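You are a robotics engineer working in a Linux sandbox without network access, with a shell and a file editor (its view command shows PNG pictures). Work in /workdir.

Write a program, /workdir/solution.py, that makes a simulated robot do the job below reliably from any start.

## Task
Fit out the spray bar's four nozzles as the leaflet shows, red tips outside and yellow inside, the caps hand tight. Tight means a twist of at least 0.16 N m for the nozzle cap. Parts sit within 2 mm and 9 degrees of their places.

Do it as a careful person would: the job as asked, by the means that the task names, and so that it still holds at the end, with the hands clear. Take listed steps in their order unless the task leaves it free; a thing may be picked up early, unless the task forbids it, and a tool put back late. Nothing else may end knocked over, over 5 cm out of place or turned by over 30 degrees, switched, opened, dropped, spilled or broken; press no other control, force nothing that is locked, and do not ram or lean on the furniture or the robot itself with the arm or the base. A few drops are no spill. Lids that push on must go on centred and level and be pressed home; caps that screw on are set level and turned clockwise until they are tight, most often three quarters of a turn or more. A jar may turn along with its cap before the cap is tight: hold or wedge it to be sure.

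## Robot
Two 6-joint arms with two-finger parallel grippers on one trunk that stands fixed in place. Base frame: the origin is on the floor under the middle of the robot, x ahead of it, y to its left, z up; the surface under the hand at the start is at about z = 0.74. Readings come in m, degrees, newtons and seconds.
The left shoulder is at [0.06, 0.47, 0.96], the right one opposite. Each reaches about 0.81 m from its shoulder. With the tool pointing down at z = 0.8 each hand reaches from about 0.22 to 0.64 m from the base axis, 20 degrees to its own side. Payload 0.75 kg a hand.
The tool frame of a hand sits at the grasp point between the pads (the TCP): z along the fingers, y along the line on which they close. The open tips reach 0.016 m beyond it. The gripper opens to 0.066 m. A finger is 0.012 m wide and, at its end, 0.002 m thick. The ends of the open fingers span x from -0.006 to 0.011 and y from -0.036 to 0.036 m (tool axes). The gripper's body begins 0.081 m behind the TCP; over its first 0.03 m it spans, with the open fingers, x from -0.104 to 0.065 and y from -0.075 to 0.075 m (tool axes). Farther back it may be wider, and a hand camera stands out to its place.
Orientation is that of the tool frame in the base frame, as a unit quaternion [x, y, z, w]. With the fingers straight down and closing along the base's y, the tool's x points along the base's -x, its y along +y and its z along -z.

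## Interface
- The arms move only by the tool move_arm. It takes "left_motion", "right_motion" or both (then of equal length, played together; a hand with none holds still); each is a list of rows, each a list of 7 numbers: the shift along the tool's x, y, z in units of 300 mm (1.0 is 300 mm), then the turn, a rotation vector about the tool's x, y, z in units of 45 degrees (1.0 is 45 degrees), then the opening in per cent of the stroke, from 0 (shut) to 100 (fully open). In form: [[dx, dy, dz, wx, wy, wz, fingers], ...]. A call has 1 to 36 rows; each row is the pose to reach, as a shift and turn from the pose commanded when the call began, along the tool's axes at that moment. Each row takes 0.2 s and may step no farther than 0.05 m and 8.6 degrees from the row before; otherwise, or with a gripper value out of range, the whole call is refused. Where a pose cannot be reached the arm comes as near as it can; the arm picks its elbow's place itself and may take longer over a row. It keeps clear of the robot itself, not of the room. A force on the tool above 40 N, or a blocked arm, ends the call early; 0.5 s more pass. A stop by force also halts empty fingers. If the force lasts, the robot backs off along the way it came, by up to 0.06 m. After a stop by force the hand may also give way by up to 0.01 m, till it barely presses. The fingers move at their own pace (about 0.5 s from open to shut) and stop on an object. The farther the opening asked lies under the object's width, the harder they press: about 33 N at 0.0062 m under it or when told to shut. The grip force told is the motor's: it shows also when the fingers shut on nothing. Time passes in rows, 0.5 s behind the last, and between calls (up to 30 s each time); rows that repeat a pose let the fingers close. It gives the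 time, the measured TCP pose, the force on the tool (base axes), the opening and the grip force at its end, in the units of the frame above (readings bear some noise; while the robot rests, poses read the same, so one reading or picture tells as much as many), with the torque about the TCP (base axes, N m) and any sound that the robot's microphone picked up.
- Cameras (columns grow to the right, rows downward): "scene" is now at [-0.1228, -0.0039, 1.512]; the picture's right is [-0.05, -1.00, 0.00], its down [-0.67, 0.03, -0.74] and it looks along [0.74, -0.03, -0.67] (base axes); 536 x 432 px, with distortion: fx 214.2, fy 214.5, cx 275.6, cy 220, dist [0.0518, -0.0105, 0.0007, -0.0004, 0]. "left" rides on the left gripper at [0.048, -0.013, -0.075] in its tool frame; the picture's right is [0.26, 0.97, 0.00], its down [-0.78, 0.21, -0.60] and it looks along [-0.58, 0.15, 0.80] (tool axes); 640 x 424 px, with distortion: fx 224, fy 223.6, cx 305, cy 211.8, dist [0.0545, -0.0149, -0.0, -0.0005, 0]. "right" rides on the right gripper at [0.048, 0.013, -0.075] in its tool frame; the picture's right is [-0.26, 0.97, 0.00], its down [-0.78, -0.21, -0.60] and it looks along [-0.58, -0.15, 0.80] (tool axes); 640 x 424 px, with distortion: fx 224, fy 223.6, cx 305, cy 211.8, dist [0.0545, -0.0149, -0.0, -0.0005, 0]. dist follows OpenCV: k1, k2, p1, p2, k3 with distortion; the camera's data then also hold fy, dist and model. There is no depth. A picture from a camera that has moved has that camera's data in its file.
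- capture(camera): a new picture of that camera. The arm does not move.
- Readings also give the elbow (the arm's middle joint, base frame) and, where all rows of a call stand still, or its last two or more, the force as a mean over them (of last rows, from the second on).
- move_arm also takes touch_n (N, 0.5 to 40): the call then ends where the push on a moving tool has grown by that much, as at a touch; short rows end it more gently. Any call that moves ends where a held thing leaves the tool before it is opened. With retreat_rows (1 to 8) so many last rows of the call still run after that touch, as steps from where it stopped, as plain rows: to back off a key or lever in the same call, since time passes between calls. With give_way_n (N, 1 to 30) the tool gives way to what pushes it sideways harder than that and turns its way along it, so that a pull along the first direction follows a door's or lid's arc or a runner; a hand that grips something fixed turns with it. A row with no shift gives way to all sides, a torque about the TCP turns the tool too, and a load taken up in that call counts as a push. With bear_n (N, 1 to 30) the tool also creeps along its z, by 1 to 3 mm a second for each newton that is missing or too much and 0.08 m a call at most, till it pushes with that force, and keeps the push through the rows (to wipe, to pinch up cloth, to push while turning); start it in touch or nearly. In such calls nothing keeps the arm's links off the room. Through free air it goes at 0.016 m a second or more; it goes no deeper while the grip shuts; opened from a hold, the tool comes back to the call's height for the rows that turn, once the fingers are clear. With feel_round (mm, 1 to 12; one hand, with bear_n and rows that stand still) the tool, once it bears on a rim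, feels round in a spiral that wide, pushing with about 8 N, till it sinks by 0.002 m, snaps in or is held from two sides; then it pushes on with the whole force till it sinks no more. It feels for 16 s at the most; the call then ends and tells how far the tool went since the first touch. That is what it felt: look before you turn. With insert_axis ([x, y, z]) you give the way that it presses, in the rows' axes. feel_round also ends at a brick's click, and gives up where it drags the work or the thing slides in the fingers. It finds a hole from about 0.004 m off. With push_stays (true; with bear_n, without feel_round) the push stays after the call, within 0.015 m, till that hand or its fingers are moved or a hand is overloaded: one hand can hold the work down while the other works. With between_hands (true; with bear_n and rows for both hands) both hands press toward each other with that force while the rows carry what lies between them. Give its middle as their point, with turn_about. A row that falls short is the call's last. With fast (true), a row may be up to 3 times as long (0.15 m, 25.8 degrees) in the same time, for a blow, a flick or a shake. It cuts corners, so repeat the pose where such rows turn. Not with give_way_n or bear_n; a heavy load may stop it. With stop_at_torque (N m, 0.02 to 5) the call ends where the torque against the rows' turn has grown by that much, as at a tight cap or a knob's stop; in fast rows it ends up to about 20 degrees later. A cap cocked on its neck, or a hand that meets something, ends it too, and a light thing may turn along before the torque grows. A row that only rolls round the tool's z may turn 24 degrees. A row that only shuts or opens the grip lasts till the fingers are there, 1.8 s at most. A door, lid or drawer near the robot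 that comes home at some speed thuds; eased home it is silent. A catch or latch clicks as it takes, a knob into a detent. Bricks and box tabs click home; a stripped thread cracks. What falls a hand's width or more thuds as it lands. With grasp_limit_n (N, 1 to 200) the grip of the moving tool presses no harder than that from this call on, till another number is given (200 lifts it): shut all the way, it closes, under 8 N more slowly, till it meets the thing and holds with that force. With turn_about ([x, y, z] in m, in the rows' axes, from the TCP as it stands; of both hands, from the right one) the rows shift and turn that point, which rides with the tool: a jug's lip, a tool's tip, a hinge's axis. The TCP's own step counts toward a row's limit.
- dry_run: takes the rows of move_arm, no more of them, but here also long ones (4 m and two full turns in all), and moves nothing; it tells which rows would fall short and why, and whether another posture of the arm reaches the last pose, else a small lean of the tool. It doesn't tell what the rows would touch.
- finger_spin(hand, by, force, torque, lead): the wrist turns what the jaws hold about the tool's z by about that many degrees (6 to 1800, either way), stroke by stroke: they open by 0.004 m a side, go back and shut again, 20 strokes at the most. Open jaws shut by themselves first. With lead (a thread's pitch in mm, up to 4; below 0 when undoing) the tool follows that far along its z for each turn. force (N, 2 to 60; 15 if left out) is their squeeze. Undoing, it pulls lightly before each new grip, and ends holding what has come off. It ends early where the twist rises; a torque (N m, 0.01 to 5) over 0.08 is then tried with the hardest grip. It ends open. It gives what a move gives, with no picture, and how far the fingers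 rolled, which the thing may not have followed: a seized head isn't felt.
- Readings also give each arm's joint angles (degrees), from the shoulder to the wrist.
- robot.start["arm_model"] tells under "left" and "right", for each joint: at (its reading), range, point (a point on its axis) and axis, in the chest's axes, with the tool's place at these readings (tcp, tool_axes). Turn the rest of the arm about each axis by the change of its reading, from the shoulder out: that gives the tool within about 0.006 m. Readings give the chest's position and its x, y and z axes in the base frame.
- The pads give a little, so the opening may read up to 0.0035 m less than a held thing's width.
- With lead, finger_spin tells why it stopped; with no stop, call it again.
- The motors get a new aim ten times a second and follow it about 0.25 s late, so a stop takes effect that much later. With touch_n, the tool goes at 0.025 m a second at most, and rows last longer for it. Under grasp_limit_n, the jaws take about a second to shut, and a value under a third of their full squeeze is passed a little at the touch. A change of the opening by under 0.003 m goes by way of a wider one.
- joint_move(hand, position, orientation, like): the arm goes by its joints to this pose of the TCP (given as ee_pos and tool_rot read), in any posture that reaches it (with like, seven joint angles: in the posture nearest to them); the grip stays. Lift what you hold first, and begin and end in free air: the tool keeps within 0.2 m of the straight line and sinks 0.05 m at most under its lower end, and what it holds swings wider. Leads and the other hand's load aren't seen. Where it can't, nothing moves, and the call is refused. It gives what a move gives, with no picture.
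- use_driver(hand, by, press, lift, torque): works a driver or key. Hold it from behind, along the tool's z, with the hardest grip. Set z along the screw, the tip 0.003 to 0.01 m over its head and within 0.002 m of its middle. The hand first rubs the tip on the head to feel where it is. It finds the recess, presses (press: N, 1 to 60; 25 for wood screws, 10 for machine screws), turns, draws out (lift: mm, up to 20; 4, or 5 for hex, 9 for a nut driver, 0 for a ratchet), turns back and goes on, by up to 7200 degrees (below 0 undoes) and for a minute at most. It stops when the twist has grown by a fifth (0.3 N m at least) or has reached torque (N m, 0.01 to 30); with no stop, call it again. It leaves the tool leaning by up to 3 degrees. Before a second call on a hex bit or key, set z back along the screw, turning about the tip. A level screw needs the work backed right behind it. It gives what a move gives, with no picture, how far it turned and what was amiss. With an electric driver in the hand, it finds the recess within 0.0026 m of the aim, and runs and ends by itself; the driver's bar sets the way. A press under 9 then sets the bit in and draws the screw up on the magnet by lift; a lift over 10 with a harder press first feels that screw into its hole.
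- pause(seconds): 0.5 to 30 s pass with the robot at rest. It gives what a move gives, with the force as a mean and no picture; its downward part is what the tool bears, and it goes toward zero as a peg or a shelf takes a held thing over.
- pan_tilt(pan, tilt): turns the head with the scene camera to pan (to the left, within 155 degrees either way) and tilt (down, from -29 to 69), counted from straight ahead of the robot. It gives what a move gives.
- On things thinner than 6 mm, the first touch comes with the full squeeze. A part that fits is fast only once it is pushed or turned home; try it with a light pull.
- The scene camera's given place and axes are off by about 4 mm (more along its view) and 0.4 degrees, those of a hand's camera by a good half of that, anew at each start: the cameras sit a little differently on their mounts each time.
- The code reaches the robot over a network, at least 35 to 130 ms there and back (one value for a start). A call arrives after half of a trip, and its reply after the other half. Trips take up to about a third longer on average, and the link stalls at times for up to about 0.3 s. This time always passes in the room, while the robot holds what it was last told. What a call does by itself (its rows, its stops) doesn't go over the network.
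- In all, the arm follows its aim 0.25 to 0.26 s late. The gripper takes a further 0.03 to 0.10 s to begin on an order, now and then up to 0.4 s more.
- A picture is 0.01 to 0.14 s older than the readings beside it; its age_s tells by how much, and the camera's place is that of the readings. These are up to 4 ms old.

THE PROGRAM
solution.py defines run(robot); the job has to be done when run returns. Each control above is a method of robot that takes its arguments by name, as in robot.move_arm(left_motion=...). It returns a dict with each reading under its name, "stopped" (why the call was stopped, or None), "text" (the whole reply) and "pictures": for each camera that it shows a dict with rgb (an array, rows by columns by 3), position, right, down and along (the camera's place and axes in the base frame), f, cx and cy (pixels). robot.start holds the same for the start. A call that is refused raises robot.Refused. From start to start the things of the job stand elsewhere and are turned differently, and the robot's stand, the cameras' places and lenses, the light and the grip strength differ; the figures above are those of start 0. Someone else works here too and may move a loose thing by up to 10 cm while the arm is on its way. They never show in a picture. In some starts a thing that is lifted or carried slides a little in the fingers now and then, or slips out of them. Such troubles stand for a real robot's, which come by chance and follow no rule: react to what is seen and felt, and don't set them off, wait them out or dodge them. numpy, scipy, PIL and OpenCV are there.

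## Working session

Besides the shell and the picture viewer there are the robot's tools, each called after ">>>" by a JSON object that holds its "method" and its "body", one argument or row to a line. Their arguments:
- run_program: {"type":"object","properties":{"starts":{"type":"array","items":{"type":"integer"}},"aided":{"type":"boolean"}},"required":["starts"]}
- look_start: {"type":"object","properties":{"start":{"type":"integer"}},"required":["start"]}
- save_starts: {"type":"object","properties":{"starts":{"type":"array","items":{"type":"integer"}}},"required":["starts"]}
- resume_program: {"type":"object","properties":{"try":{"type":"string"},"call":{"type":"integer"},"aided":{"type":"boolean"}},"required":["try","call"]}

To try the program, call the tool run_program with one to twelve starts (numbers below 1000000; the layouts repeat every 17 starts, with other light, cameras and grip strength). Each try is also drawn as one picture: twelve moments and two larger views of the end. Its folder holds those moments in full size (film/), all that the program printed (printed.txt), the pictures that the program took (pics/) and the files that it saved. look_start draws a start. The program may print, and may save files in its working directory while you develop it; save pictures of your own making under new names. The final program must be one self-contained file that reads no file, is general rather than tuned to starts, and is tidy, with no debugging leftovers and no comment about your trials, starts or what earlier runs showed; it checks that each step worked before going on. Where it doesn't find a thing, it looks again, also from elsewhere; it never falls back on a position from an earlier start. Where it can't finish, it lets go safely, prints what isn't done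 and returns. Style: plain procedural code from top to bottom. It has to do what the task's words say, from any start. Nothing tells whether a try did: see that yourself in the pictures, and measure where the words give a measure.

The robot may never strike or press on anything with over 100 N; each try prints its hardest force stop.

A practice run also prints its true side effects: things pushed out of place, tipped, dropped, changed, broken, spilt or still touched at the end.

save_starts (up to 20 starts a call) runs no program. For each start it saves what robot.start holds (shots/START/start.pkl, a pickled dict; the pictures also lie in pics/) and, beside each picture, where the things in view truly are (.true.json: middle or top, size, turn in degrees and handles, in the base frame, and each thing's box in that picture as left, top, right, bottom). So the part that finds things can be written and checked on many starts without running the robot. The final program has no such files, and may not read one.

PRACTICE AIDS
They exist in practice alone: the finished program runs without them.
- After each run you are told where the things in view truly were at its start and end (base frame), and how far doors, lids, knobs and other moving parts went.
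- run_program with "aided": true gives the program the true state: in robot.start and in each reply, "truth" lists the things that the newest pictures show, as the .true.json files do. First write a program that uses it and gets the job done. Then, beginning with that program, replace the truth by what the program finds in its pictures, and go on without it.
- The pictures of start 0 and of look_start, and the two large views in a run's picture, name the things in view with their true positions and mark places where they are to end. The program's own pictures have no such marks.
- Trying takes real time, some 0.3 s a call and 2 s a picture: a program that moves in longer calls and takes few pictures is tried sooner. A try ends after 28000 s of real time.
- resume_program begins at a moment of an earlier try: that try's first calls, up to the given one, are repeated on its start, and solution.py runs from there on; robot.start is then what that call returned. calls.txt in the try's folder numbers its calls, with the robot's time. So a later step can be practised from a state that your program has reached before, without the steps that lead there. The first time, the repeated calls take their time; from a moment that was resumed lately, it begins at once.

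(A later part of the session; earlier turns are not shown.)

```bash
cd /workdir && cat src/85_screwing.py src/90_job.py
```

```text
# ---------------------------------------------------------------- screwing a cap on

THREAD_DEPTH, THREAD_TURN = 5.0, 1080.0
TIGHT = 0.27  # N m: what the task asks for, with a margin for the joints' friction


def screw_pose(centre, heading, lean):
    return pose(centre + 2.5 * Z, hand_axes(heading, lean)) @ pose(3.5 * Z)


def heading_of(arm):
    return azimuth(np.cross(Z, grip_pose(arm)[:3, 1]))


def plan_strokes(arm, centre):
    """The swing to either side, and the lean, of the longest stroke around a cap."""
    choices, middle = [(0, 0)], bearing(arm, centre) + 180
    for lean in (-25, -32, -38):
        for swing in range(10, 61, 5):
            ends = [screw_pose(centre, middle + side, lean) for side in (-swing, 0, swing + 6)]
            if min(reach_ease(arm, end) for end in ends) > 3:
                choices.append((swing, lean))
    return max(choices)


def reach_around(world, index, shift=0.0):
    """Bring the open hand that can swing farthest around a neck; gives the arm and its strokes."""
    top = neck_top(world, index)
    arm = max(world["arms"].values(),
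              key=lambda arm: (plan_strokes(arm, top), arm is nearest_arm(world, top)))
    (swing, lean), middle = plan_strokes(arm, top), bearing(arm, top) + 180
    make_way(world, arm)
    travel(world, arm, screw_pose(top + 21 * Z, middle + swing + 6, lean), 50)
    view = sight(world, arm)
    centre = apply(view["to_arm"], neck_in(world, view, index)) + SEATS["cap"] * Z + shift
    glide(world, arm, screw_pose(centre + 3 * Z, middle + swing + 6, lean), 46, pace=5)
    return arm, (centre, middle, swing, lean)


def grip_cap(world, arm, centre, middle, swing, lean, squeeze):
    """Swing the open hand back and grip the cap; gives the postures of a clockwise stroke.

    The leaning hand swings around the cap's axis, and follows the cap down its thread.
    """
    centre = centre - THREAD_DEPTH * min(world["turned"] / THREAD_TURN, 1) * Z
    back = [(side, 3) for side in np.arange(wrapped(heading_of(arm) - middle), swing + 6, 6)]
    back += [(swing + side, side / 2) for side in (6, 4, 2, 0)]
    forth = [(side, 0) for side in np.arange(swing - 5, -swing - 1, -5)]
    back, forth = ([solve_joints(arm, screw_pose(centre + lift * Z, middle + side, lean))
                    for side, lift in way] for way in (back, forth))
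    drive(world, arm, back)
    set_fingers(world, arm, 0, grasp_limit_n=squeeze)
    if abs(arm["width"] - 2 * RADII["cap"]) > 5:
        world["neck_visited"] = world["turned"] > 0
        raise RuntimeError("the fingers found no cap on a neck")
    return forth


def screw_on(world, index):
    """Run a cap down its thread, stroke by stroke, till the twist rises."""
    arm, strokes = reach_around(world, index)
    most, stopped = world["turned"] + 1.3 * THREAD_TURN, False
    while not stopped and world["turned"] < most:
        stroke = grip_cap(world, arm, *strokes, 25)
        first = heading_of(arm)
        stopped = drive(world, arm, stroke, stop_at_torque=0.2) or arm["twist"] > TIGHT
        world["turned"] += max(5, wrapped(first - heading_of(arm)))
        reply = LOG[-1]["reply"]; note("   stroke", arm["hand"], *strokes[2:], round(world["turned"]), "[]", (grip_pose(arm) - screw_pose(strokes[0], heading_of(arm), strokes[3]))[:3, 3], arm["width"], arm["twist"], reply[arm["hand"] + "_wrist_force"], reply[arm["hand"] + "_grasp_force"])  #dev
        set_fingers(world, arm, 46)
    world["stops"] += stopped
    note("   stopped", look(world, arm)["n"], true(strokes[0]))  #dev
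    lift_off(world, arm)


def tighten(world, index):
    """Turn a cap on in small steps, with the hardest grip; tells whether it holds the twist.

    The hand lets go while it still twists, since the least turn back may loosen the cap.
    """
    arm, strokes = reach_around(world, index)
    firm_steps = 0
    seen = []  #dev
    for posture in grip_cap(world, arm, *strokes, 200):
        drive(world, arm, [posture])
        firm_steps += arm["twist"] > TIGHT
        seen.append("%d/%.0f" % (100 * arm["twist"], length((grip_pose(arm) - screw_pose(strokes[0], heading_of(arm), strokes[3]))[:2, 3])))  #dev
        if firm_steps == 2:
            break
    note("   tighten", arm["hand"], *strokes[2:], LOG[-1]["reply"][arm["hand"] + "_grasp_force"], *seen)  #dev
    set_fingers(world, arm, 46)
    note("   finished", look(world, arm)["n"], true(strokes[0]))  #dev
    lift_off(world, arm)
    return firm_steps == 2


def right_bar(world, index, way):
    """Grip a neck of the bar that is tipped this way, and draw it a little past upright."""
    arm, (centre, middle, _, lean) = reach_around(world, index, 6 * way * X - THREAD_DEPTH * Z)
    glide(world, arm, screw_pose(centre, middle, lean))
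    set_fingers(world, arm, 0, grasp_limit_n=25)
    for back in (9, 6):
        glide(world, arm, screw_pose(centre - back * way * X - 2 * Z, middle, lean), pace=1.5)
        note("   right", way, (grip_pose(arm) - screw_pose(centre, middle, lean))[:3, 3], arm["width"], LOG[-1]["reply"][arm["hand"] + "_wrist_force"], look(world, arm)["n"], true(centre))  #dev
    set_fingers(world, arm, 46)
    lift_off(world, arm)


# ---------------------------------------------------------------- the job

STEPS = [(kind, index) for kinds in (["strainer"] * 4, ["core"] * 4, TIPS, ["cap"] * 4)
         for index, kind in enumerate(kinds)]


def likelihood(world, part):
    """A part's score, less if it is far from the board or if the hands have sought it in vain."""
    centre = part["place"][:3, 3]
    tries = sum(length(grip[:3, 3] - centre) < 20
                for arm in world["arms"].values() for grip in arm["tried"])
    return part["score"] - 0.001 * max(beyond_board(world, centre) - 70, 0) - 0.04 * min(tries, 3)


def choose_part(world, kind, count):
    """The leftmost of the likeliest loose parts of a kind, as the necks are served from the left."""
    parts = [part for part in world["parts"] if part["kind"] == kind and part["score"] > LEAST_SCORE]
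    if not parts:
        raise RuntimeError(f"no loose {kind} was found")
    parts.sort(key=lambda part: -likelihood(world, part))
    sure = [part for part in parts[:count] if part["score"] > SURE_SCORE]
    return max(sure or parts[:1], key=lambda part: part["place"][1, 3])


def best_grasp(world, part, leans, shifts=(0,)):
    """The best arm, with the merit of its grasp and the grasp, given the leans for each hand."""
    plans = {hand: plan_grasp(world, arm, part, leans[hand], shifts)
             for hand, arm in world["arms"].items()}
    hand = max(HANDS, key=plans.get)
    return world["arms"][hand], *plans[hand]


def restand(world, part, index):
    """Move a part that can't be fitted as it is: more upright, and nearer to the neck's arm."""
    upright = tilt_of(part["place"]) <= 20
    leans = (-15, 8, 30) if upright else (-45, -38, -28, -15, 8, 22, 33, 40)
    arm, value, grasp = best_grasp(world, part, dict.fromkeys(HANDS, leans), (-3, 0, 3))
    note("  indirect", value)  #dev
    if value == -np.inf:
        raise RuntimeError(f"a {part['kind']} is out of reach")
    pick(world, arm, part, grasp)
    arm["tried"].append(grasp_on(part, grasp))
    taker = nearest_arm(world, neck_top(world, index))
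    wanted = world["board"][:3, 3] * (1, 0, 1) + (-90, 110 * SIDE[arm["hand"]] * (taker is arm), 0)
    set_down(world, arm, wanted, taker, fitting_leans(world, taker, part["kind"], index))


def bring_part(world, kind, index, count):
    """Put a loose part on a neck, or else bring it a step nearer to that."""
    part = choose_part(world, kind, count)
    centre = part["place"][:3, 3]
    at_edge = -3 < beyond_board(world, centre) < 13
    if not part["inspected"] and (tilt_of(part["place"]) > 20 or at_edge or part["score"] < SURE_SCORE):
        return inspect(world, nearest_arm(world, centre), part)
    leans = {hand: fitting_leans(world, arm, kind, index) * (tilt_of(part["place"]) <= 20)
             for hand, arm in world["arms"].items()}
    arm, value, grasp = best_grasp(world, part, leans)
    note("  direct", value)  #dev
    if value < 4:
        return restand(world, part, index)
    pick(world, arm, part, grasp)
    world["neck_visited"] = True
    if insert(world, arm, index):
        world.update(turned=0.0, stops=0, tight=False)
    else:
        set_down(world, arm, centre)


def check_neck(world, kind, index):
    """Tell whether a part sits as it should; if not, take it off again or screw it on further."""
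    views = views_of_neck(world, index)
    if way := bar_tilt(world, views):
        world["tight"] = False
        right_bar(world, index, way)
        return False
    part = judge_seat(views, world["bar"] @ NECKS[index], kind)
    if kind == "core" and part is not None:
        world["doubts"] += 1
        if world["doubts"] % 4 and not part["seated"] or world["doubts"] == 1 and part["score"] < 0.66:
            press_level(world, part, index)
            return False
    if part is None or not part["seated"] or world["stops"] > 2 and part["sunk"] < 1:
        world["neck_visited"] = part is not None
        if part is not None:
            restand(world, part, index)
        return False
    if kind != "cap" or world["tight"]:
        return True
    progress = (part["sunk"] / THREAD_DEPTH + min(world["turned"] / THREAD_TURN, 1)) / 2
    seems_home = world["stops"] > 0 and progress > 0.85 - 0.1 * world["stops"]
    world["tight"] = seems_home and tighten(world, index)
    if not world["tight"]:
        screw_on(world, index)
    return False


def clear_hands(world):
    """Put down what is still held, and open the fingers."""
    for arm in world["arms"].values():
        if arm["load"]:
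            set_fingers(world, arm, 0)
        if arm["load"] and arm["width"] > 6:
            set_down(world, arm, grip_pose(arm)[:3, 3])
        elif arm["opening"] == 0:
            set_fingers(world, arm, arm["width"] + 12)
        arm["load"] = None


def do_step(world, kind, index, count):
    """Work on a neck till its next part sits; after a mishap the table is looked over anew."""
    world.update(neck_visited=False, turned=0.0, stops=0, tight=False, doubts=0)
    for _ in range(20):
        try:
            if not world["surveyed"]:
                clear_hands(world)
                take_stock(world)
                world["surveyed"] = True
                keep(world, "t%d" % world["done"]); note("call", world["calls"])  #dev
            if not world["neck_visited"]:
                bring_part(world, kind, index, count)
            if world["neck_visited"] and check_neck(world, kind, index):
                return True
        except (RuntimeError, world["robot"].Refused) as trouble:
            print(f"Looking again, as {trouble}.")
            note("TROUBLE", trouble); world["troubles"] = world.get("troubles", 0) + 1  #dev
            if world["troubles"] > world.get("patience", 7): return False  #dev
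            world["surveyed"] = False
    return False


def work(world):
    for number, (kind, index) in enumerate(STEPS):
        if number < world["done"] or number >= world.get("until", 99): continue  #dev
        note("STEP", number, kind, index, "call", world["calls"], "time", world.get("time")); keep(world, "s%d" % number)  #dev
        if not do_step(world, kind, index, sum(other == kind for other, _ in STEPS[number:])):
            return
        world["done"] += 1


def withdraw(world):
    """Put down what is held, and take both hands away from the work."""
    for _ in range(3):
        try:
            clear_hands(world)
            return make_way(world, None)
        except (RuntimeError, world["robot"].Refused) as trouble:
            print(f"The hands are not yet clear, as {trouble}.")


def run(robot):
    world = {"robot": robot, "arms": {hand: make_arm(robot.start, hand) for hand in HANDS},
             "board": None, "parts": [], "surveyed": False, "done": 0}
    world["calls"] = 0  #dev
    world.update(globals().get("EXTRA", {}))  #dev
    work(world)
    withdraw(world)
    for kind, index in STEPS[world["done"]:]:
        print(f"Not done: the {kind} of nozzle {index + 1} from the left.")
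    if world["done"] == len(STEPS):
        print("All four nozzles are fitted out, and their caps are tight.")
```

>>> {"method": "run_program", "body": {
  "starts": [228,247,257,237,234,72,76,250],
  "aided": true
}}

```text
start 228: the program ran to its end; ended at 2276 s after 1161 calls; force stops 0; side effects: none; picture: runs/040_start228/film.png
truly, at the start (base frame, m): nozzle strainer middle [0.48, 0.346, 0.752], turned 98.0 degrees; swirl core middle [0.42, 0.011, 0.758], turned 33.0 degrees; red spray tip middle [0.37, -0.09, 0.761], turned 18.0 degrees; nozzle strainer middle [0.371, 0.149, 0.766], turned 126.0 degrees; swirl core middle [0.501, 0.035, 0.758], turned 11.0 degrees; nozzle strainer middle [0.398, 0.309, 0.766], turned 160.0 degrees; swirl core middle [0.544, 0.326, 0.758], turned -88.0 degrees; yellow spray tip middle [0.384, -0.026, 0.761], turned -114.0 degrees; nozzle strainer middle [0.532, 0.193, 0.766], turned 164.0 degrees; swirl core middle [0.338, 0.232, 0.744], turned 26.0 degrees; red spray tip middle [0.375, 0.085, 0.761], turned 48.0 degrees; nozzle cap middle [0.515, -0.334, 0.749], turned -174.0 degrees; nozzle cap middle [0.579, -0.209, 0.763], turned -114.0 degrees; nozzle cap middle [0.435, -0.059, 0.763], turned -154.0 degrees; nozzle cap middle [0.418, -0.286, 0.763], turned 91.0 degrees; blue spray tip middle [0.49, -0.05, 0.761], turned -90.0 degrees
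truly, at the end (base frame, m): yellow spray tip middle [0.58, 0.055, 0.811], turned -36.0 degrees; red spray tip middle [0.58, 0.145, 0.811], turned 118.0 degrees; nozzle cap middle [0.58, -0.125, 0.803], turned -91.0 degrees; nozzle cap middle [0.58, 0.055, 0.803], turned -165.0 degrees; nozzle cap middle [0.58, 0.145, 0.803], turned -157.0 degrees; nozzle cap middle [0.58, -0.035, 0.803], turned -49.0 degrees; spark plug packet middle [0.48, -0.475, 0.75], turned -6.0 degrees; service kit box left front ear middle [0.426, -0.58, 0.741], turned to -0.0 degrees (shut 90.0, open 0.0); service kit box left side middle [0.513, -0.58, 0.741], turned to 0.0 degrees (shut 90.0, open 0.0); service kit box inner wall middle [0.375, -0.7, 0.741], turned to -0.0 degrees (shut 90.0, open 0.0); service kit box wall top middle [0.401, -0.7, 0.741], turned to -0.0 degrees (shut 90.0, open 0.0); service kit box front wall middle [0.428, -0.7, 0.741], turned to -0.0 degrees (shut 90.0, open 0.0); fuel filter packet middle [0.6, -0.475, 0.75], turned -85.0 degrees; service kit box left back ear middle [0.598, -0.58, 0.741], turned to 0.0 degrees (shut 90.0, open 0.0); service kit box middle [0.513, -0.7, 0.741], turned -90.0 degrees; service kit box back wall middle [0.599, -0.7, 0.741], turned to -0.0 degrees (shut 90.0, open 0.0)
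truly, parts that move: service kit box left front ear turns from 90 (shut) to 0 (open) degrees: -0 at the start, -0 to -0 on the way, -0 at the end; service kit box left side turns from 90 (shut) to 0 (open) degrees: 0 at the start, 0 to 0 on the way, 0 at the end; service kit box inner wall turns from 90 (shut) to 0 (open) degrees: -0 at the start, -0 to -0 on the way, -0 at the end; service kit box wall top turns from 90 (shut) to 0 (open) degrees: -0 at the start, -0 to -0 on the way, -0 at the end; service kit box left back ear turns from 90 (shut) to 0 (open) degrees: 0 at the start, 0 to 0 on the way, 0 at the end; service kit box front wall turns from 90 (shut) to 0 (open) degrees: -0 at the start, -0 to -0 on the way, -0 at the end; service kit box left lid wing turns from 90 (shut) to 0 (open) degrees: 0 at the start, 0 to 0 on the way, 0 at the end; service kit box back wall turns from 90 (shut) to 0 (open) degrees: -0 at the start, -0 to -0 on the way, -0 at the end
Looking again, as a core is not where it was.
All four nozzles are fitted out, and their caps are tight.

start 247: the program ran to its end; ended at 2541 s after 1215 calls; force stops 0; side effects: none; picture: runs/040_start247/film.png
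truly, at the start (base frame, m): nozzle strainer middle [0.56, 0.312, 0.766], turned 176.0 degrees; swirl core middle [0.421, 0.008, 0.758], turned -156.0 degrees; red spray tip middle [0.404, 0.043, 0.761], turned 95.0 degrees; nozzle strainer middle [0.38, 0.09, 0.766], turned 145.0 degrees; swirl core middle [0.532, 0.176, 0.758], turned 107.0 degrees; yellow spray tip middle [0.384, -0.364, 0.748], turned -60.0 degrees; nozzle strainer middle [0.344, 0.111, 0.752], turned -12.0 degrees; swirl core middle [0.414, -0.038, 0.758], turned 107.0 degrees; yellow spray tip middle [0.383, -0.264, 0.761], turned 5.0 degrees; nozzle strainer middle [0.455, 0.312, 0.766], turned 142.0 degrees; swirl core middle [0.367, 0.019, 0.758], turned -96.0 degrees; red spray tip middle [0.404, -0.086, 0.761], turned 50.0 degrees; nozzle cap middle [0.361, -0.061, 0.763], turned 162.0 degrees; nozzle cap middle [0.478, -0.361, 0.749], turned -2.0 degrees; nozzle cap middle [0.531, -0.28, 0.763], turned -160.0 degrees; nozzle cap middle [0.431, -0.281, 0.763], turned 165.0 degrees
truly, at the end (base frame, m): red spray tip middle [0.581, 0.145, 0.811], turned 91.0 degrees; yellow spray tip middle [0.581, -0.035, 0.811], turned 58.0 degrees; yellow spray tip middle [0.581, 0.055, 0.811], turned -178.0 degrees; red spray tip middle [0.58, -0.125, 0.811], turned 90.0 degrees; nozzle cap middle [0.581, 0.145, 0.803], turned 152.0 degrees; nozzle cap middle [0.58, -0.125, 0.803], turned 24.0 degrees; nozzle cap middle [0.58, 0.055, 0.803], turned -67.0 degrees; nozzle cap middle [0.58, -0.035, 0.803], turned -20.0 degrees; spark plug packet middle [0.48, -0.475, 0.75], turned -6.0 degrees; service kit box left front ear middle [0.426, -0.58, 0.741], turned to -0.0 degrees (shut 90.0,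 open 0.0); service kit box left side middle [0.513, -0.58, 0.741], turned to 0.0 degrees (shut 90.0, open 0.0); service kit box inner wall middle [0.375, -0.7, 0.741], turned to -0.0 degrees (shut 90.0, open 0.0); service kit box wall top middle [0.401, -0.7, 0.741], turned to -0.0 degrees (shut 90.0, open 0.0); service kit box front wall middle [0.428, -0.7, 0.741], turned to -0.0 degrees (shut 90.0, open 0.0); fuel filter packet middle [0.6, -0.475, 0.75], turned -85.0 degrees; blue spray tip middle [0.49, -0.234, 0.761], turned -90.0 degrees
truly, parts that move: service kit box left front ear turns from 90 (shut) to 0 (open) degrees: -0 at the start, -0 to -0 on the way, -0 at the end; service kit box left side turns from 90 (shut) to 0 (open) degrees: 0 at the start, 0 to 0 on the way, 0 at the end; service kit box inner wall turns from 90 (shut) to 0 (open) degrees: -0 at the start, -0 to -0 on the way, -0 at the end; service kit box wall top turns from 90 (shut) to 0 (open) degrees: -0 at the start, -0 to -0 on the way, -0 at the end; service kit box left back ear turns from 90 (shut) to 0 (open) degrees: 0 at the start, 0 to 0 on the way, 0 at the end; service kit box front wall turns from 90 (shut) to 0 (open) degrees: -0 at the start, -0 to -0 on the way, -0 at the end; service kit box left lid wing turns from 90 (shut) to 0 (open) degrees: 0 at the start, 0 to 0 on the way, 0 at the end
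Looking again, as the fingers missed a core.
All four nozzles are fitted out, and their caps are tight.

start 257: the program ran to its end; ended at 2545 s after 1221 calls; force stops 0; side effects: none; picture: runs/040_start257/film.png
truly, at the start (base frame, m): nozzle strainer middle [0.386, 0.069, 0.766], turned -115.0 degrees; swirl core middle [0.445, 0.143, 0.758], turned -147.0 degrees; red spray tip middle [0.486, 0.185, 0.761], turned -174.0 degrees; nozzle strainer middle [0.334, 0.21, 0.752], turned -7.0 degrees; swirl core middle [0.525, 0.249, 0.758], turned 103.0 degrees; yellow spray tip middle [0.485, -0.135, 0.761], turned 20.0 degrees; nozzle strainer middle [0.395, 0.338, 0.752], turned 166.0 degrees; swirl core middle [0.371, 0.176, 0.758], turned -99.0 degrees; yellow spray tip middle [0.395, 0.021, 0.761], turned 104.0 degrees; nozzle strainer middle [0.472, 0.286, 0.766], turned 47.0 degrees; red spray tip middle [0.333, -0.308, 0.747], turned 45.0 degrees; nozzle cap middle [0.546, -0.333, 0.749], turned -96.0 degrees; nozzle cap middle [0.534, -0.108, 0.763], turned 104.0 degrees; nozzle cap middle [0.49, -0.358, 0.749], turned 54.0 degrees; nozzle cap middle [0.545, -0.244, 0.763], turned 168.0 degrees; blue spray tip middle [0.49, -0.05, 0.761], turned -90.0 degrees
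truly, at the end (base frame, m): red spray tip middle [0.58, 0.145, 0.811], turned -93.0 degrees; yellow spray tip middle [0.58, -0.035, 0.811], turned 90.0 degrees; yellow spray tip middle [0.58, 0.055, 0.811], turned -179.0 degrees; nozzle cap middle [0.58, -0.035, 0.803], turned -116.0 degrees; nozzle cap middle [0.58, 0.145, 0.803], turned 170.0 degrees; nozzle cap middle [0.58, -0.125, 0.803], turned -86.0 degrees; nozzle cap middle [0.58, 0.055, 0.803], turned 115.0 degrees; service kit box left front ear middle [0.426, -0.58, 0.741], turned to -0.0 degrees (shut 90.0, open 0.0); spark plug packet middle [0.48, -0.475, 0.75], turned -6.0 degrees; service kit box left side middle [0.513, -0.58, 0.741], turned to 0.0 degrees (shut 90.0, open 0.0); service kit box inner wall middle [0.375, -0.7, 0.741], turned to -0.0 degrees (shut 90.0, open 0.0); service kit box wall top middle [0.401, -0.7, 0.741], turned to -0.0 degrees (shut 90.0, open 0.0); service kit box front wall middle [0.428, -0.7, 0.741], turned to -0.0 degrees (shut 90.0, open 0.0); fuel filter packet middle [0.6, -0.475, 0.75], turned -85.0 degrees; blue spray tip middle [0.49, -0.234, 0.761], turned -90.0 degrees; service kit box middle [0.513, -0.7, 0.741], turned -90.0 degrees
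truly, parts that move: service kit box left front ear turns from 90 (shut) to 0 (open) degrees: -0 at the start, -0 to -0 on the way, -0 at the end; service kit box left side turns from 90 (shut) to 0 (open) degrees: 0 at the start, 0 to 0 on the way, 0 at the end; service kit box inner wall turns from 90 (shut) to 0 (open) degrees: -0 at the start, -0 to -0 on the way, -0 at the end; service kit box wall top turns from 90 (shut) to 0 (open) degrees: -0 at the start, -0 to -0 on the way, -0 at the end; service kit box front wall turns from 90 (shut) to 0 (open) degrees: -0 at the start, -0 to -0 on the way, -0 at the end; service kit box left back ear turns from 90 (shut) to 0 (open) degrees: 0 at the start, 0 to 0 on the way, 0 at the end; service kit box left lid wing turns from 90 (shut) to 0 (open) degrees: 0 at the start, 0 to 0 on the way, 0 at the end
Looking again, as a core is not where it was.
All four nozzles are fitted out, and their caps are tight.

start 237: the program ran to its end; ended at 2585 s after 1251 calls; force stops 0; side effects: none; picture: runs/040_start237/film.png
truly, at the start (base frame, m): nozzle strainer middle [0.403, -0.222, 0.766], turned -172.0 degrees; swirl core middle [0.443, 0.003, 0.758], turned -54.0 degrees; red spray tip middle [0.562, -0.371, 0.748], turned -171.0 degrees; nozzle strainer middle [0.512, -0.009, 0.766], turned -2.0 degrees; swirl core middle [0.347, 0.079, 0.747], turned -29.0 degrees; yellow spray tip middle [0.441, -0.322, 0.761], turned -172.0 degrees; nozzle strainer middle [0.337, -0.045, 0.752], turned -52.0 degrees; swirl core middle [0.553, 0.245, 0.758], turned 14.0 degrees; yellow spray tip middle [0.525, 0.039, 0.761], turned 141.0 degrees; swirl core middle [0.381, 0.263, 0.758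], turned -18.0 degrees; red spray tip middle [0.588, -0.249, 0.761], turned 97.0 degrees; nozzle cap middle [0.471, -0.416, 0.749], turned 124.0 degrees; nozzle cap middle [0.466, 0.131, 0.763], turned -127.0 degrees; nozzle cap middle [0.394, 0.041, 0.763], turned 35.0 degrees; nozzle cap middle [0.472, -0.057, 0.763], turned -169.0 degrees; blue spray tip middle [0.49, -0.284, 0.761], turned -90.0 degrees
truly, at the end (base frame, m): yellow spray tip middle [0.58, 0.005, 0.811], turned 96.0 degrees; nozzle cap middle [0.58, -0.175, 0.803], turned -176.0 degrees; nozzle cap middle [0.58, 0.095, 0.803], turned -42.0 degrees; nozzle cap middle [0.58, 0.005, 0.803], turned -94.0 degrees; nozzle cap middle [0.58, -0.085, 0.803], turned -111.0 degrees; spark plug packet middle [0.48, -0.525, 0.75], turned -6.0 degrees; service kit box left front ear middle [0.426, -0.63, 0.741], turned to -0.0 degrees (shut 90.0, open 0.0); service kit box left side middle [0.513, -0.63, 0.741], turned to 0.0 degrees (shut 90.0, open 0.0); fuel filter packet middle [0.6, -0.525, 0.75], turned -85.0 degrees; service kit box inner wall middle [0.375, -0.75, 0.741], turned to -0.0 degrees (shut 90.0, open 0.0); service kit box wall top middle [0.401, -0.75, 0.741], turned to -0.0 degrees (shut 90.0, open 0.0); service kit box front wall middle [0.428, -0.75, 0.741], turned to -0.0 degrees (shut 90.0, open 0.0); service kit box left back ear middle [0.598, -0.63, 0.741], turned to 0.0 degrees (shut 90.0, open 0.0); service kit box middle [0.513, -0.75, 0.741], turned -90.0 degrees; service kit box back wall middle [0.599, -0.75, 0.741], turned to -0.0 degrees (shut 90.0, open 0.0); service kit box left lid wing middle [0.681, -0.641, 0.741], turned to 0.0 degrees (shut 90.0, open 0.0)
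truly, parts that move: service kit box left front ear turns from 90 (shut) to 0 (open) degrees: -0 at the start, -0 to -0 on the way, -0 at the end; service kit box left side turns from 90 (shut) to 0 (open) degrees: 0 at the start, 0 to 0 on the way, 0 at the end; service kit box inner wall turns from 90 (shut) to 0 (open) degrees: -0 at the start, -0 to -0 on the way, -0 at the end; service kit box wall top turns from 90 (shut) to 0 (open) degrees: -0 at the start, -0 to -0 on the way, -0 at the end; service kit box front wall turns from 90 (shut) to 0 (open) degrees: -0 at the start, -0 to -0 on the way, -0 at the end; service kit box left back ear turns from 90 (shut) to 0 (open) degrees: 0 at the start, 0 to 0 on the way, 0 at the end; service kit box back wall turns from 90 (shut) to 0 (open) degrees: -0 at the start, -0 to -0 on the way, -0 at the end; service kit box left lid wing turns from 90 (shut) to 0 (open) degrees: 0 at the start, 0 to 0 on the way, 0 at the end
Looking again, as a strainer is not where it was.
All four nozzles are fitted out, and their caps are tight.

start 234: the program ran to its end; ended at 1542 s after 740 calls; force stops 0; side effects: none; picture: runs/040_start234/film.png
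truly, at the start (base frame, m): nozzle strainer middle [0.386, 0.312, 0.766], turned 90.0 degrees; swirl core middle [0.401, -0.118, 0.758], turned 89.0 degrees; red spray tip middle [0.425, 0.201, 0.761], turned 8.0 degrees; nozzle strainer middle [0.543, -0.135, 0.766], turned 51.0 degrees; swirl core middle [0.363, 0.114, 0.758], turned -174.0 degrees; yellow spray tip middle [0.394, 0.01, 0.761], turned -136.0 degrees; nozzle strainer middle [0.364, -0.039, 0.766], turned -46.0 degrees; yellow spray tip middle [0.543, 0.146, 0.761], turned 80.0 degrees; nozzle strainer middle [0.363, 0.048, 0.766], turned -105.0 degrees; swirl core middle [0.514, 0.301, 0.758], turned 166.0 degrees; red spray tip middle [0.534, -0.288, 0.761], turned 115.0 degrees; nozzle cap middle [0.379, -0.275, 0.763], turned 6.0 degrees; nozzle cap middle [0.462, -0.297, 0.763], turned 116.0 degrees; nozzle cap middle [0.48, -0.162, 0.763], turned 100.0 degrees; nozzle cap middle [0.562, -0.344, 0.749], turned -11.0 degrees; blue spray tip middle [0.49, -0.234, 0.761], turned -90.0 degrees
truly, at the end (base frame, m): red spray tip middle [0.425, 0.201, 0.761], turned 8.0 degrees; yellow spray tip middle [0.394, 0.01, 0.761], turned -136.0 degrees; swirl core middle [0.585, 0.145, 0.801], turned -127.0 degrees; yellow spray tip middle [0.543, 0.146, 0.761], turned 80.0 degrees; nozzle cap middle [0.379, -0.275, 0.763], turned 6.0 degrees; nozzle cap middle [0.462, -0.297, 0.763], turned 116.0 degrees; nozzle cap middle [0.48, -0.162, 0.763], turned 100.0 degrees; nozzle cap middle [0.562, -0.344, 0.749], turned -11.0 degrees; spark plug packet middle [0.48, -0.475, 0.75], turned -6.0 degrees; service kit box left front ear middle [0.426, -0.58, 0.741], turned to -0.0 degrees (shut 90.0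, open 0.0); service kit box left side middle [0.514, -0.58, 0.741], turned to 0.0 degrees (shut 90.0, open 0.0); service kit box inner wall middle [0.375, -0.7, 0.741], turned to -0.0 degrees (shut 90.0, open 0.0); service kit box wall top middle [0.401, -0.7, 0.741], turned to -0.0 degrees (shut 90.0, open 0.0); service kit box front wall middle [0.428, -0.7, 0.741], turned to -0.0 degrees (shut 90.0, open 0.0); fuel filter packet middle [0.6, -0.475, 0.75], turned -85.0 degrees; service kit box left back ear middle [0.598, -0.58, 0.741], turned to 0.0 degrees (shut 90.0, open 0.0)
truly, parts that move: service kit box left front ear turns from 90 (shut) to 0 (open) degrees: -0 at the start, -0 to -0 on the way, -0 at the end; service kit box left side turns from 90 (shut) to 0 (open) degrees: 0 at the start, 0 to 0 on the way, 0 at the end; service kit box inner wall turns from 90 (shut) to 0 (open) degrees: -0 at the start, -0 to -0 on the way, -0 at the end; service kit box wall top turns from 90 (shut) to 0 (open) degrees: -0 at the start, -0 to -0 on the way, -0 at the end; service kit box front wall turns from 90 (shut) to 0 (open) degrees: -0 at the start, -0 to -0 on the way, -0 at the end; service kit box left back ear turns from 90 (shut) to 0 (open) degrees: 0 at the start, 0 to 0 on the way, 0 at the end; service kit box back wall turns from 90 (shut) to 0 (open) degrees: -0 at the start, -0 to -0 on the way, -0 at the end; service kit box left lid wing turns from 90 (shut) to 0 (open) degrees: 0 at the start, 0 to 0 on the way, 0 at the end
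Looking again, as a core is not where it was.
Looking again, as no loose core was found.
Looking again, as no loose core was found.
Looking again, as no loose core was found.
Looking again, as no loose core was found.
Looking again, as no loose core was found.
Looking again, as no loose core was found.
Not done: the core of nozzle 4 from the left.
Not done: the red of nozzle 1 from the left.
Not done: the yellow of nozzle 2 from the left.
Not done: the yellow of nozzle 3 from the left.
Not done: the red of nozzle 4 from the left.
Not done: the cap of nozzle 1 from the left.
Not done: the cap of nozzle 2 from the left.
Not done: the cap of nozzle 3 from the left.
Not done: the cap of nozzle 4 from the left.

start 72: the program ran to its end; ended at 2236 s after 1074 calls; force stops 0; side effects: none; picture: runs/040_start72/film.png
truly, at the start (base frame, m): nozzle strainer middle [0.306, -0.089, 0.766], turned -142.0 degrees; swirl core middle [0.345, 0.064, 0.758], turned 93.0 degrees; red spray tip middle [0.431, -0.32, 0.748], turned -47.0 degrees; nozzle strainer middle [0.481, 0.364, 0.766], turned -127.0 degrees; swirl core middle [0.442, 0.349, 0.758], turned -67.0 degrees; yellow spray tip middle [0.421, -0.031, 0.761], turned -51.0 degrees; nozzle strainer middle [0.481, -0.067, 0.766], turned -111.0 degrees; swirl core middle [0.346, 0.406, 0.744], turned -118.0 degrees; yellow spray tip middle [0.323, 0.109, 0.761], turned -95.0 degrees; nozzle strainer middle [0.272, 0.227, 0.746], turned 84.0 degrees; swirl core middle [0.322, 0.322, 0.758], turned -109.0 degrees; red spray tip middle [0.483, -0.291, 0.748], turned 23.0 degrees; nozzle cap middle [0.35, -0.279, 0.756], turned 157.0 degrees; nozzle cap middle [0.417, 0.118, 0.763], turned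 -95.0 degrees; nozzle cap middle [0.343, 0.004, 0.763], turned -3.0 degrees; nozzle cap middle [0.392, -0.175, 0.763], turned -56.0 degrees
truly, at the end (base frame, m): yellow spray tip middle [0.529, 0.015, 0.811], turned -28.0 degrees; nozzle cap middle [0.53, -0.075, 0.803], turned 153.0 degrees; nozzle cap middle [0.53, 0.195, 0.803], turned -126.0 degrees; nozzle cap middle [0.53, 0.105, 0.803], turned -20.0 degrees; nozzle cap middle [0.53, 0.015, 0.803], turned -100.0 degrees; service kit box left front ear middle [0.376, -0.53, 0.741], turned to -0.0 degrees (shut 90.0, open 0.0); spark plug packet middle [0.43, -0.425, 0.75], turned -6.0 degrees; service kit box left side middle [0.463, -0.53, 0.741], turned to 0.0 degrees (shut 90.0, open 0.0); service kit box inner wall middle [0.325, -0.65, 0.741], turned to -0.0 degrees (shut 90.0, open 0.0); service kit box wall top middle [0.351, -0.65, 0.741], turned to -0.0 degrees (shut 90.0, open 0.0); service kit box front wall middle [0.378, -0.65, 0.741], turned to -0.0 degrees (shut 90.0, open 0.0); service kit box middle [0.463, -0.65, 0.741], turned -90.0 degrees; fuel filter packet middle [0.55, -0.425, 0.75], turned -85.0 degrees; service kit box left back ear middle [0.548, -0.53, 0.741], turned to 0.0 degrees (shut 90.0, open 0.0); service kit box back wall middle [0.549, -0.65, 0.741], turned to -0.0 degrees (shut 90.0, open 0.0); service kit box right front ear middle [0.376, -0.77, 0.741], turned to -0.0 degrees (shut 90.0, open 0.0)
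truly, parts that move: service kit box left front ear turns from 90 (shut) to 0 (open) degrees: -0 at the start, -0 to -0 on the way, -0 at the end; service kit box left side turns from 90 (shut) to 0 (open) degrees: 0 at the start, 0 to 0 on the way, 0 at the end; service kit box inner wall turns from 90 (shut) to 0 (open) degrees: -0 at the start, -0 to -0 on the way, -0 at the end; service kit box wall top turns from 90 (shut) to 0 (open) degrees: -0 at the start, -0 to -0 on the way, -0 at the end; service kit box front wall turns from 90 (shut) to 0 (open) degrees: -0 at the start, -0 to -0 on the way, -0 at the end; service kit box left back ear turns from 90 (shut) to 0 (open) degrees: 0 at the start, 0 to 0 on the way, 0 at the end; service kit box left lid wing turns from 90 (shut) to 0 (open) degrees: 0 at the start, 0 to 0 on the way, 0 at the end; service kit box back wall turns from 90 (shut) to 0 (open) degrees: -0 at the start, -0 to -0 on the way, -0 at the end
All four nozzles are fitted out, and their caps are tight.

start 76: the program ran to its end; ended at 2304 s after 1074 calls; force stops 0; side effects: none; picture: runs/040_start76/film.png
truly, at the start (base frame, m): nozzle strainer middle [0.407, 0.243, 0.766], turned -29.0 degrees; swirl core middle [0.293, 0.014, 0.744], turned -111.0 degrees; red spray tip middle [0.531, -0.34, 0.761], turned 84.0 degrees; nozzle strainer middle [0.316, 0.193, 0.766], turned -152.0 degrees; swirl core middle [0.507, 0.139, 0.758], turned -91.0 degrees; yellow spray tip middle [0.393, -0.078, 0.761], turned -73.0 degrees; nozzle strainer middle [0.479, -0.163, 0.766], turned 103.0 degrees; swirl core middle [0.429, 0.072, 0.758], turned 39.0 degrees; yellow spray tip middle [0.288, -0.21,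 0.748], turned -19.0 degrees; nozzle strainer middle [0.461, 0.285, 0.752], turned -143.0 degrees; swirl core middle [0.505, 0.216, 0.758], turned 165.0 degrees; red spray tip middle [0.328, -0.237, 0.761], turned 33.0 degrees; nozzle cap middle [0.356, -0.398, 0.749], turned 41.0 degrees; nozzle cap middle [0.281, -0.093, 0.755], turned 87.0 degrees; nozzle cap middle [0.369, -0.033, 0.763], turned 143.0 degrees; nozzle cap middle [0.335, -0.316, 0.763], turned 178.0 degrees
truly, at the end (base frame, m): red spray tip middle [0.53, -0.175, 0.811], turned 180.0 degrees; yellow spray tip middle [0.53, 0.005, 0.811], turned -80.0 degrees; yellow spray tip middle [0.53, -0.085, 0.811], turned 180.0 degrees; red spray tip middle [0.531, 0.095, 0.811], turned 148.0 degrees; nozzle cap middle [0.53, -0.175, 0.803], turned 146.0 degrees; nozzle cap middle [0.53, 0.005, 0.803], turned -170.0 degrees; nozzle cap middle [0.53, 0.095, 0.803], turned 92.0 degrees; nozzle cap middle [0.53, -0.085, 0.803], turned -47.0 degrees; spark plug packet middle [0.43, -0.525, 0.75], turned -6.0 degrees; service kit box left front ear middle [0.376, -0.63, 0.741], turned to -0.0 degrees (shut 90.0, open 0.0); service kit box left side middle [0.464, -0.63, 0.741], turned to 0.0 degrees (shut 90.0, open 0.0); blue spray tip middle [0.44, -0.284, 0.761], turned -90.0 degrees; fuel filter packet middle [0.55, -0.525, 0.75], turned -85.0 degrees; service kit box left back ear middle [0.548, -0.63, 0.741], turned to 0.0 degrees (shut 90.0, open 0.0); service kit box inner wall middle [0.325, -0.75, 0.741], turned to -0.0 degrees (shut 90.0, open 0.0); service kit box wall top middle [0.351, -0.75, 0.741], turned to -0.0 degrees (shut 90.0, open 0.0)
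truly, parts that move: service kit box left front ear turns from 90 (shut) to 0 (open) degrees: -0 at the start, -0 to -0 on the way, -0 at the end; service kit box left side turns from 90 (shut) to 0 (open) degrees: 0 at the start, 0 to 0 on the way, 0 at the end; service kit box left back ear turns from 90 (shut) to 0 (open) degrees: 0 at the start, 0 to 0 on the way, 0 at the end; service kit box inner wall turns from 90 (shut) to 0 (open) degrees: -0 at the start, -0 to -0 on the way, -0 at the end; service kit box wall top turns from 90 (shut) to 0 (open) degrees: -0 at the start, -0 to -0 on the way, -0 at the end
All four nozzles are fitted out, and their caps are tight.

start 250: the program ran to its end; ended at 2246 s after 1101 calls; force stops 0; side effects: none; picture: runs/040_start250/film.png
truly, at the start (base frame, m): nozzle strainer middle [0.433, 0.165, 0.766], turned 62.0 degrees; swirl core middle [0.261, -0.166, 0.758], turned 124.0 degrees; red spray tip middle [0.264, -0.364, 0.748], turned -162.0 degrees; nozzle strainer middle [0.425, -0.002, 0.766], turned -32.0 degrees; swirl core middle [0.379, 0.35, 0.744], turned 1.0 degrees; nozzle strainer middle [0.354, 0.311, 0.766], turned -93.0 degrees; swirl core middle [0.292, 0.044, 0.758], turned -136.0 degrees; yellow spray tip middle [0.338, -0.226, 0.761], turned -174.0 degrees; nozzle strainer middle [0.48, 0.257, 0.766], turned 116.0 degrees; swirl core middle [0.369, 0.15, 0.758], turned -96.0 degrees; red spray tip middle [0.428, 0.052, 0.761], turned 171.0 degrees; nozzle cap middle [0.292, -0.036, 0.763], turned 89.0 degrees; nozzle cap middle [0.271, -0.243, 0.763], turned 103.0 degrees; nozzle cap middle [0.328, -0.359, 0.749], turned 149.0 degrees; nozzle cap middle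 [0.322, -0.093, 0.763], turned 75.0 degrees; blue spray tip middle [0.39, -0.05, 0.761], turned -90.0 degrees
truly, at the end (base frame, m): red spray tip middle [0.48, -0.124, 0.811], turned 61.0 degrees; yellow spray tip middle [0.48, -0.034, 0.811], turned 120.0 degrees; yellow spray tip middle [0.481, 0.056, 0.811], turned -65.0 degrees; red spray tip middle [0.481, 0.146, 0.811], turned 83.0 degrees; nozzle cap middle [0.48, 0.146, 0.803], turned 57.0 degrees; nozzle cap middle [0.48, -0.034, 0.803], turned -27.0 degrees; nozzle cap middle [0.48, -0.124, 0.803], turned 29.0 degrees; nozzle cap middle [0.48, 0.056, 0.803], turned 53.0 degrees; spark plug packet middle [0.38, -0.475, 0.75], turned -6.0 degrees; service kit box left front ear middle [0.326, -0.58, 0.741], turned to -0.0 degrees (shut 90.0, open 0.0); service kit box left side middle [0.414, -0.58, 0.741], turned to 0.0 degrees (shut 90.0, open 0.0); fuel filter packet middle [0.5, -0.475, 0.75], turned -85.0 degrees; service kit box left back ear middle [0.498, -0.58, 0.741], turned to 0.0 degrees (shut 90.0, open 0.0); service kit box front wall middle [0.328, -0.7, 0.741], turned to -0.0 degrees (shut 90.0, open 0.0); service kit box wall top middle [0.301, -0.7, 0.741], turned to -0.0 degrees (shut 90.0, open 0.0); service kit box inner wall middle [0.275, -0.7, 0.741], turned to -0.0 degrees (shut 90.0, open 0.0)
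truly, parts that move: service kit box left front ear turns from 90 (shut) to 0 (open) degrees: -0 at the start, -0 to -0 on the way, -0 at the end; service kit box left side turns from 90 (shut) to 0 (open) degrees: 0 at the start, 0 to 0 on the way, 0 at the end; service kit box left back ear turns from 90 (shut) to 0 (open) degrees: 0 at the start, 0 to 0 on the way, 0 at the end; service kit box front wall turns from 90 (shut) to 0 (open) degrees: -0 at the start, -0 to -0 on the way, -0 at the end; service kit box left lid wing turns from 90 (shut) to 0 (open) degrees: 0 at the start, 0 to 0 on the way, 0 at the end; service kit box wall top turns from 90 (shut) to 0 (open) degrees: -0 at the start, -0 to -0 on the way, -0 at the end; service kit box inner wall turns from 90 (shut) to 0 (open) degrees: -0 at the start, -0 to -0 on the way, -0 at the end
Looking again, as a strainer is not where it was.
All four nozzles are fitted out, and their caps are tight.
```

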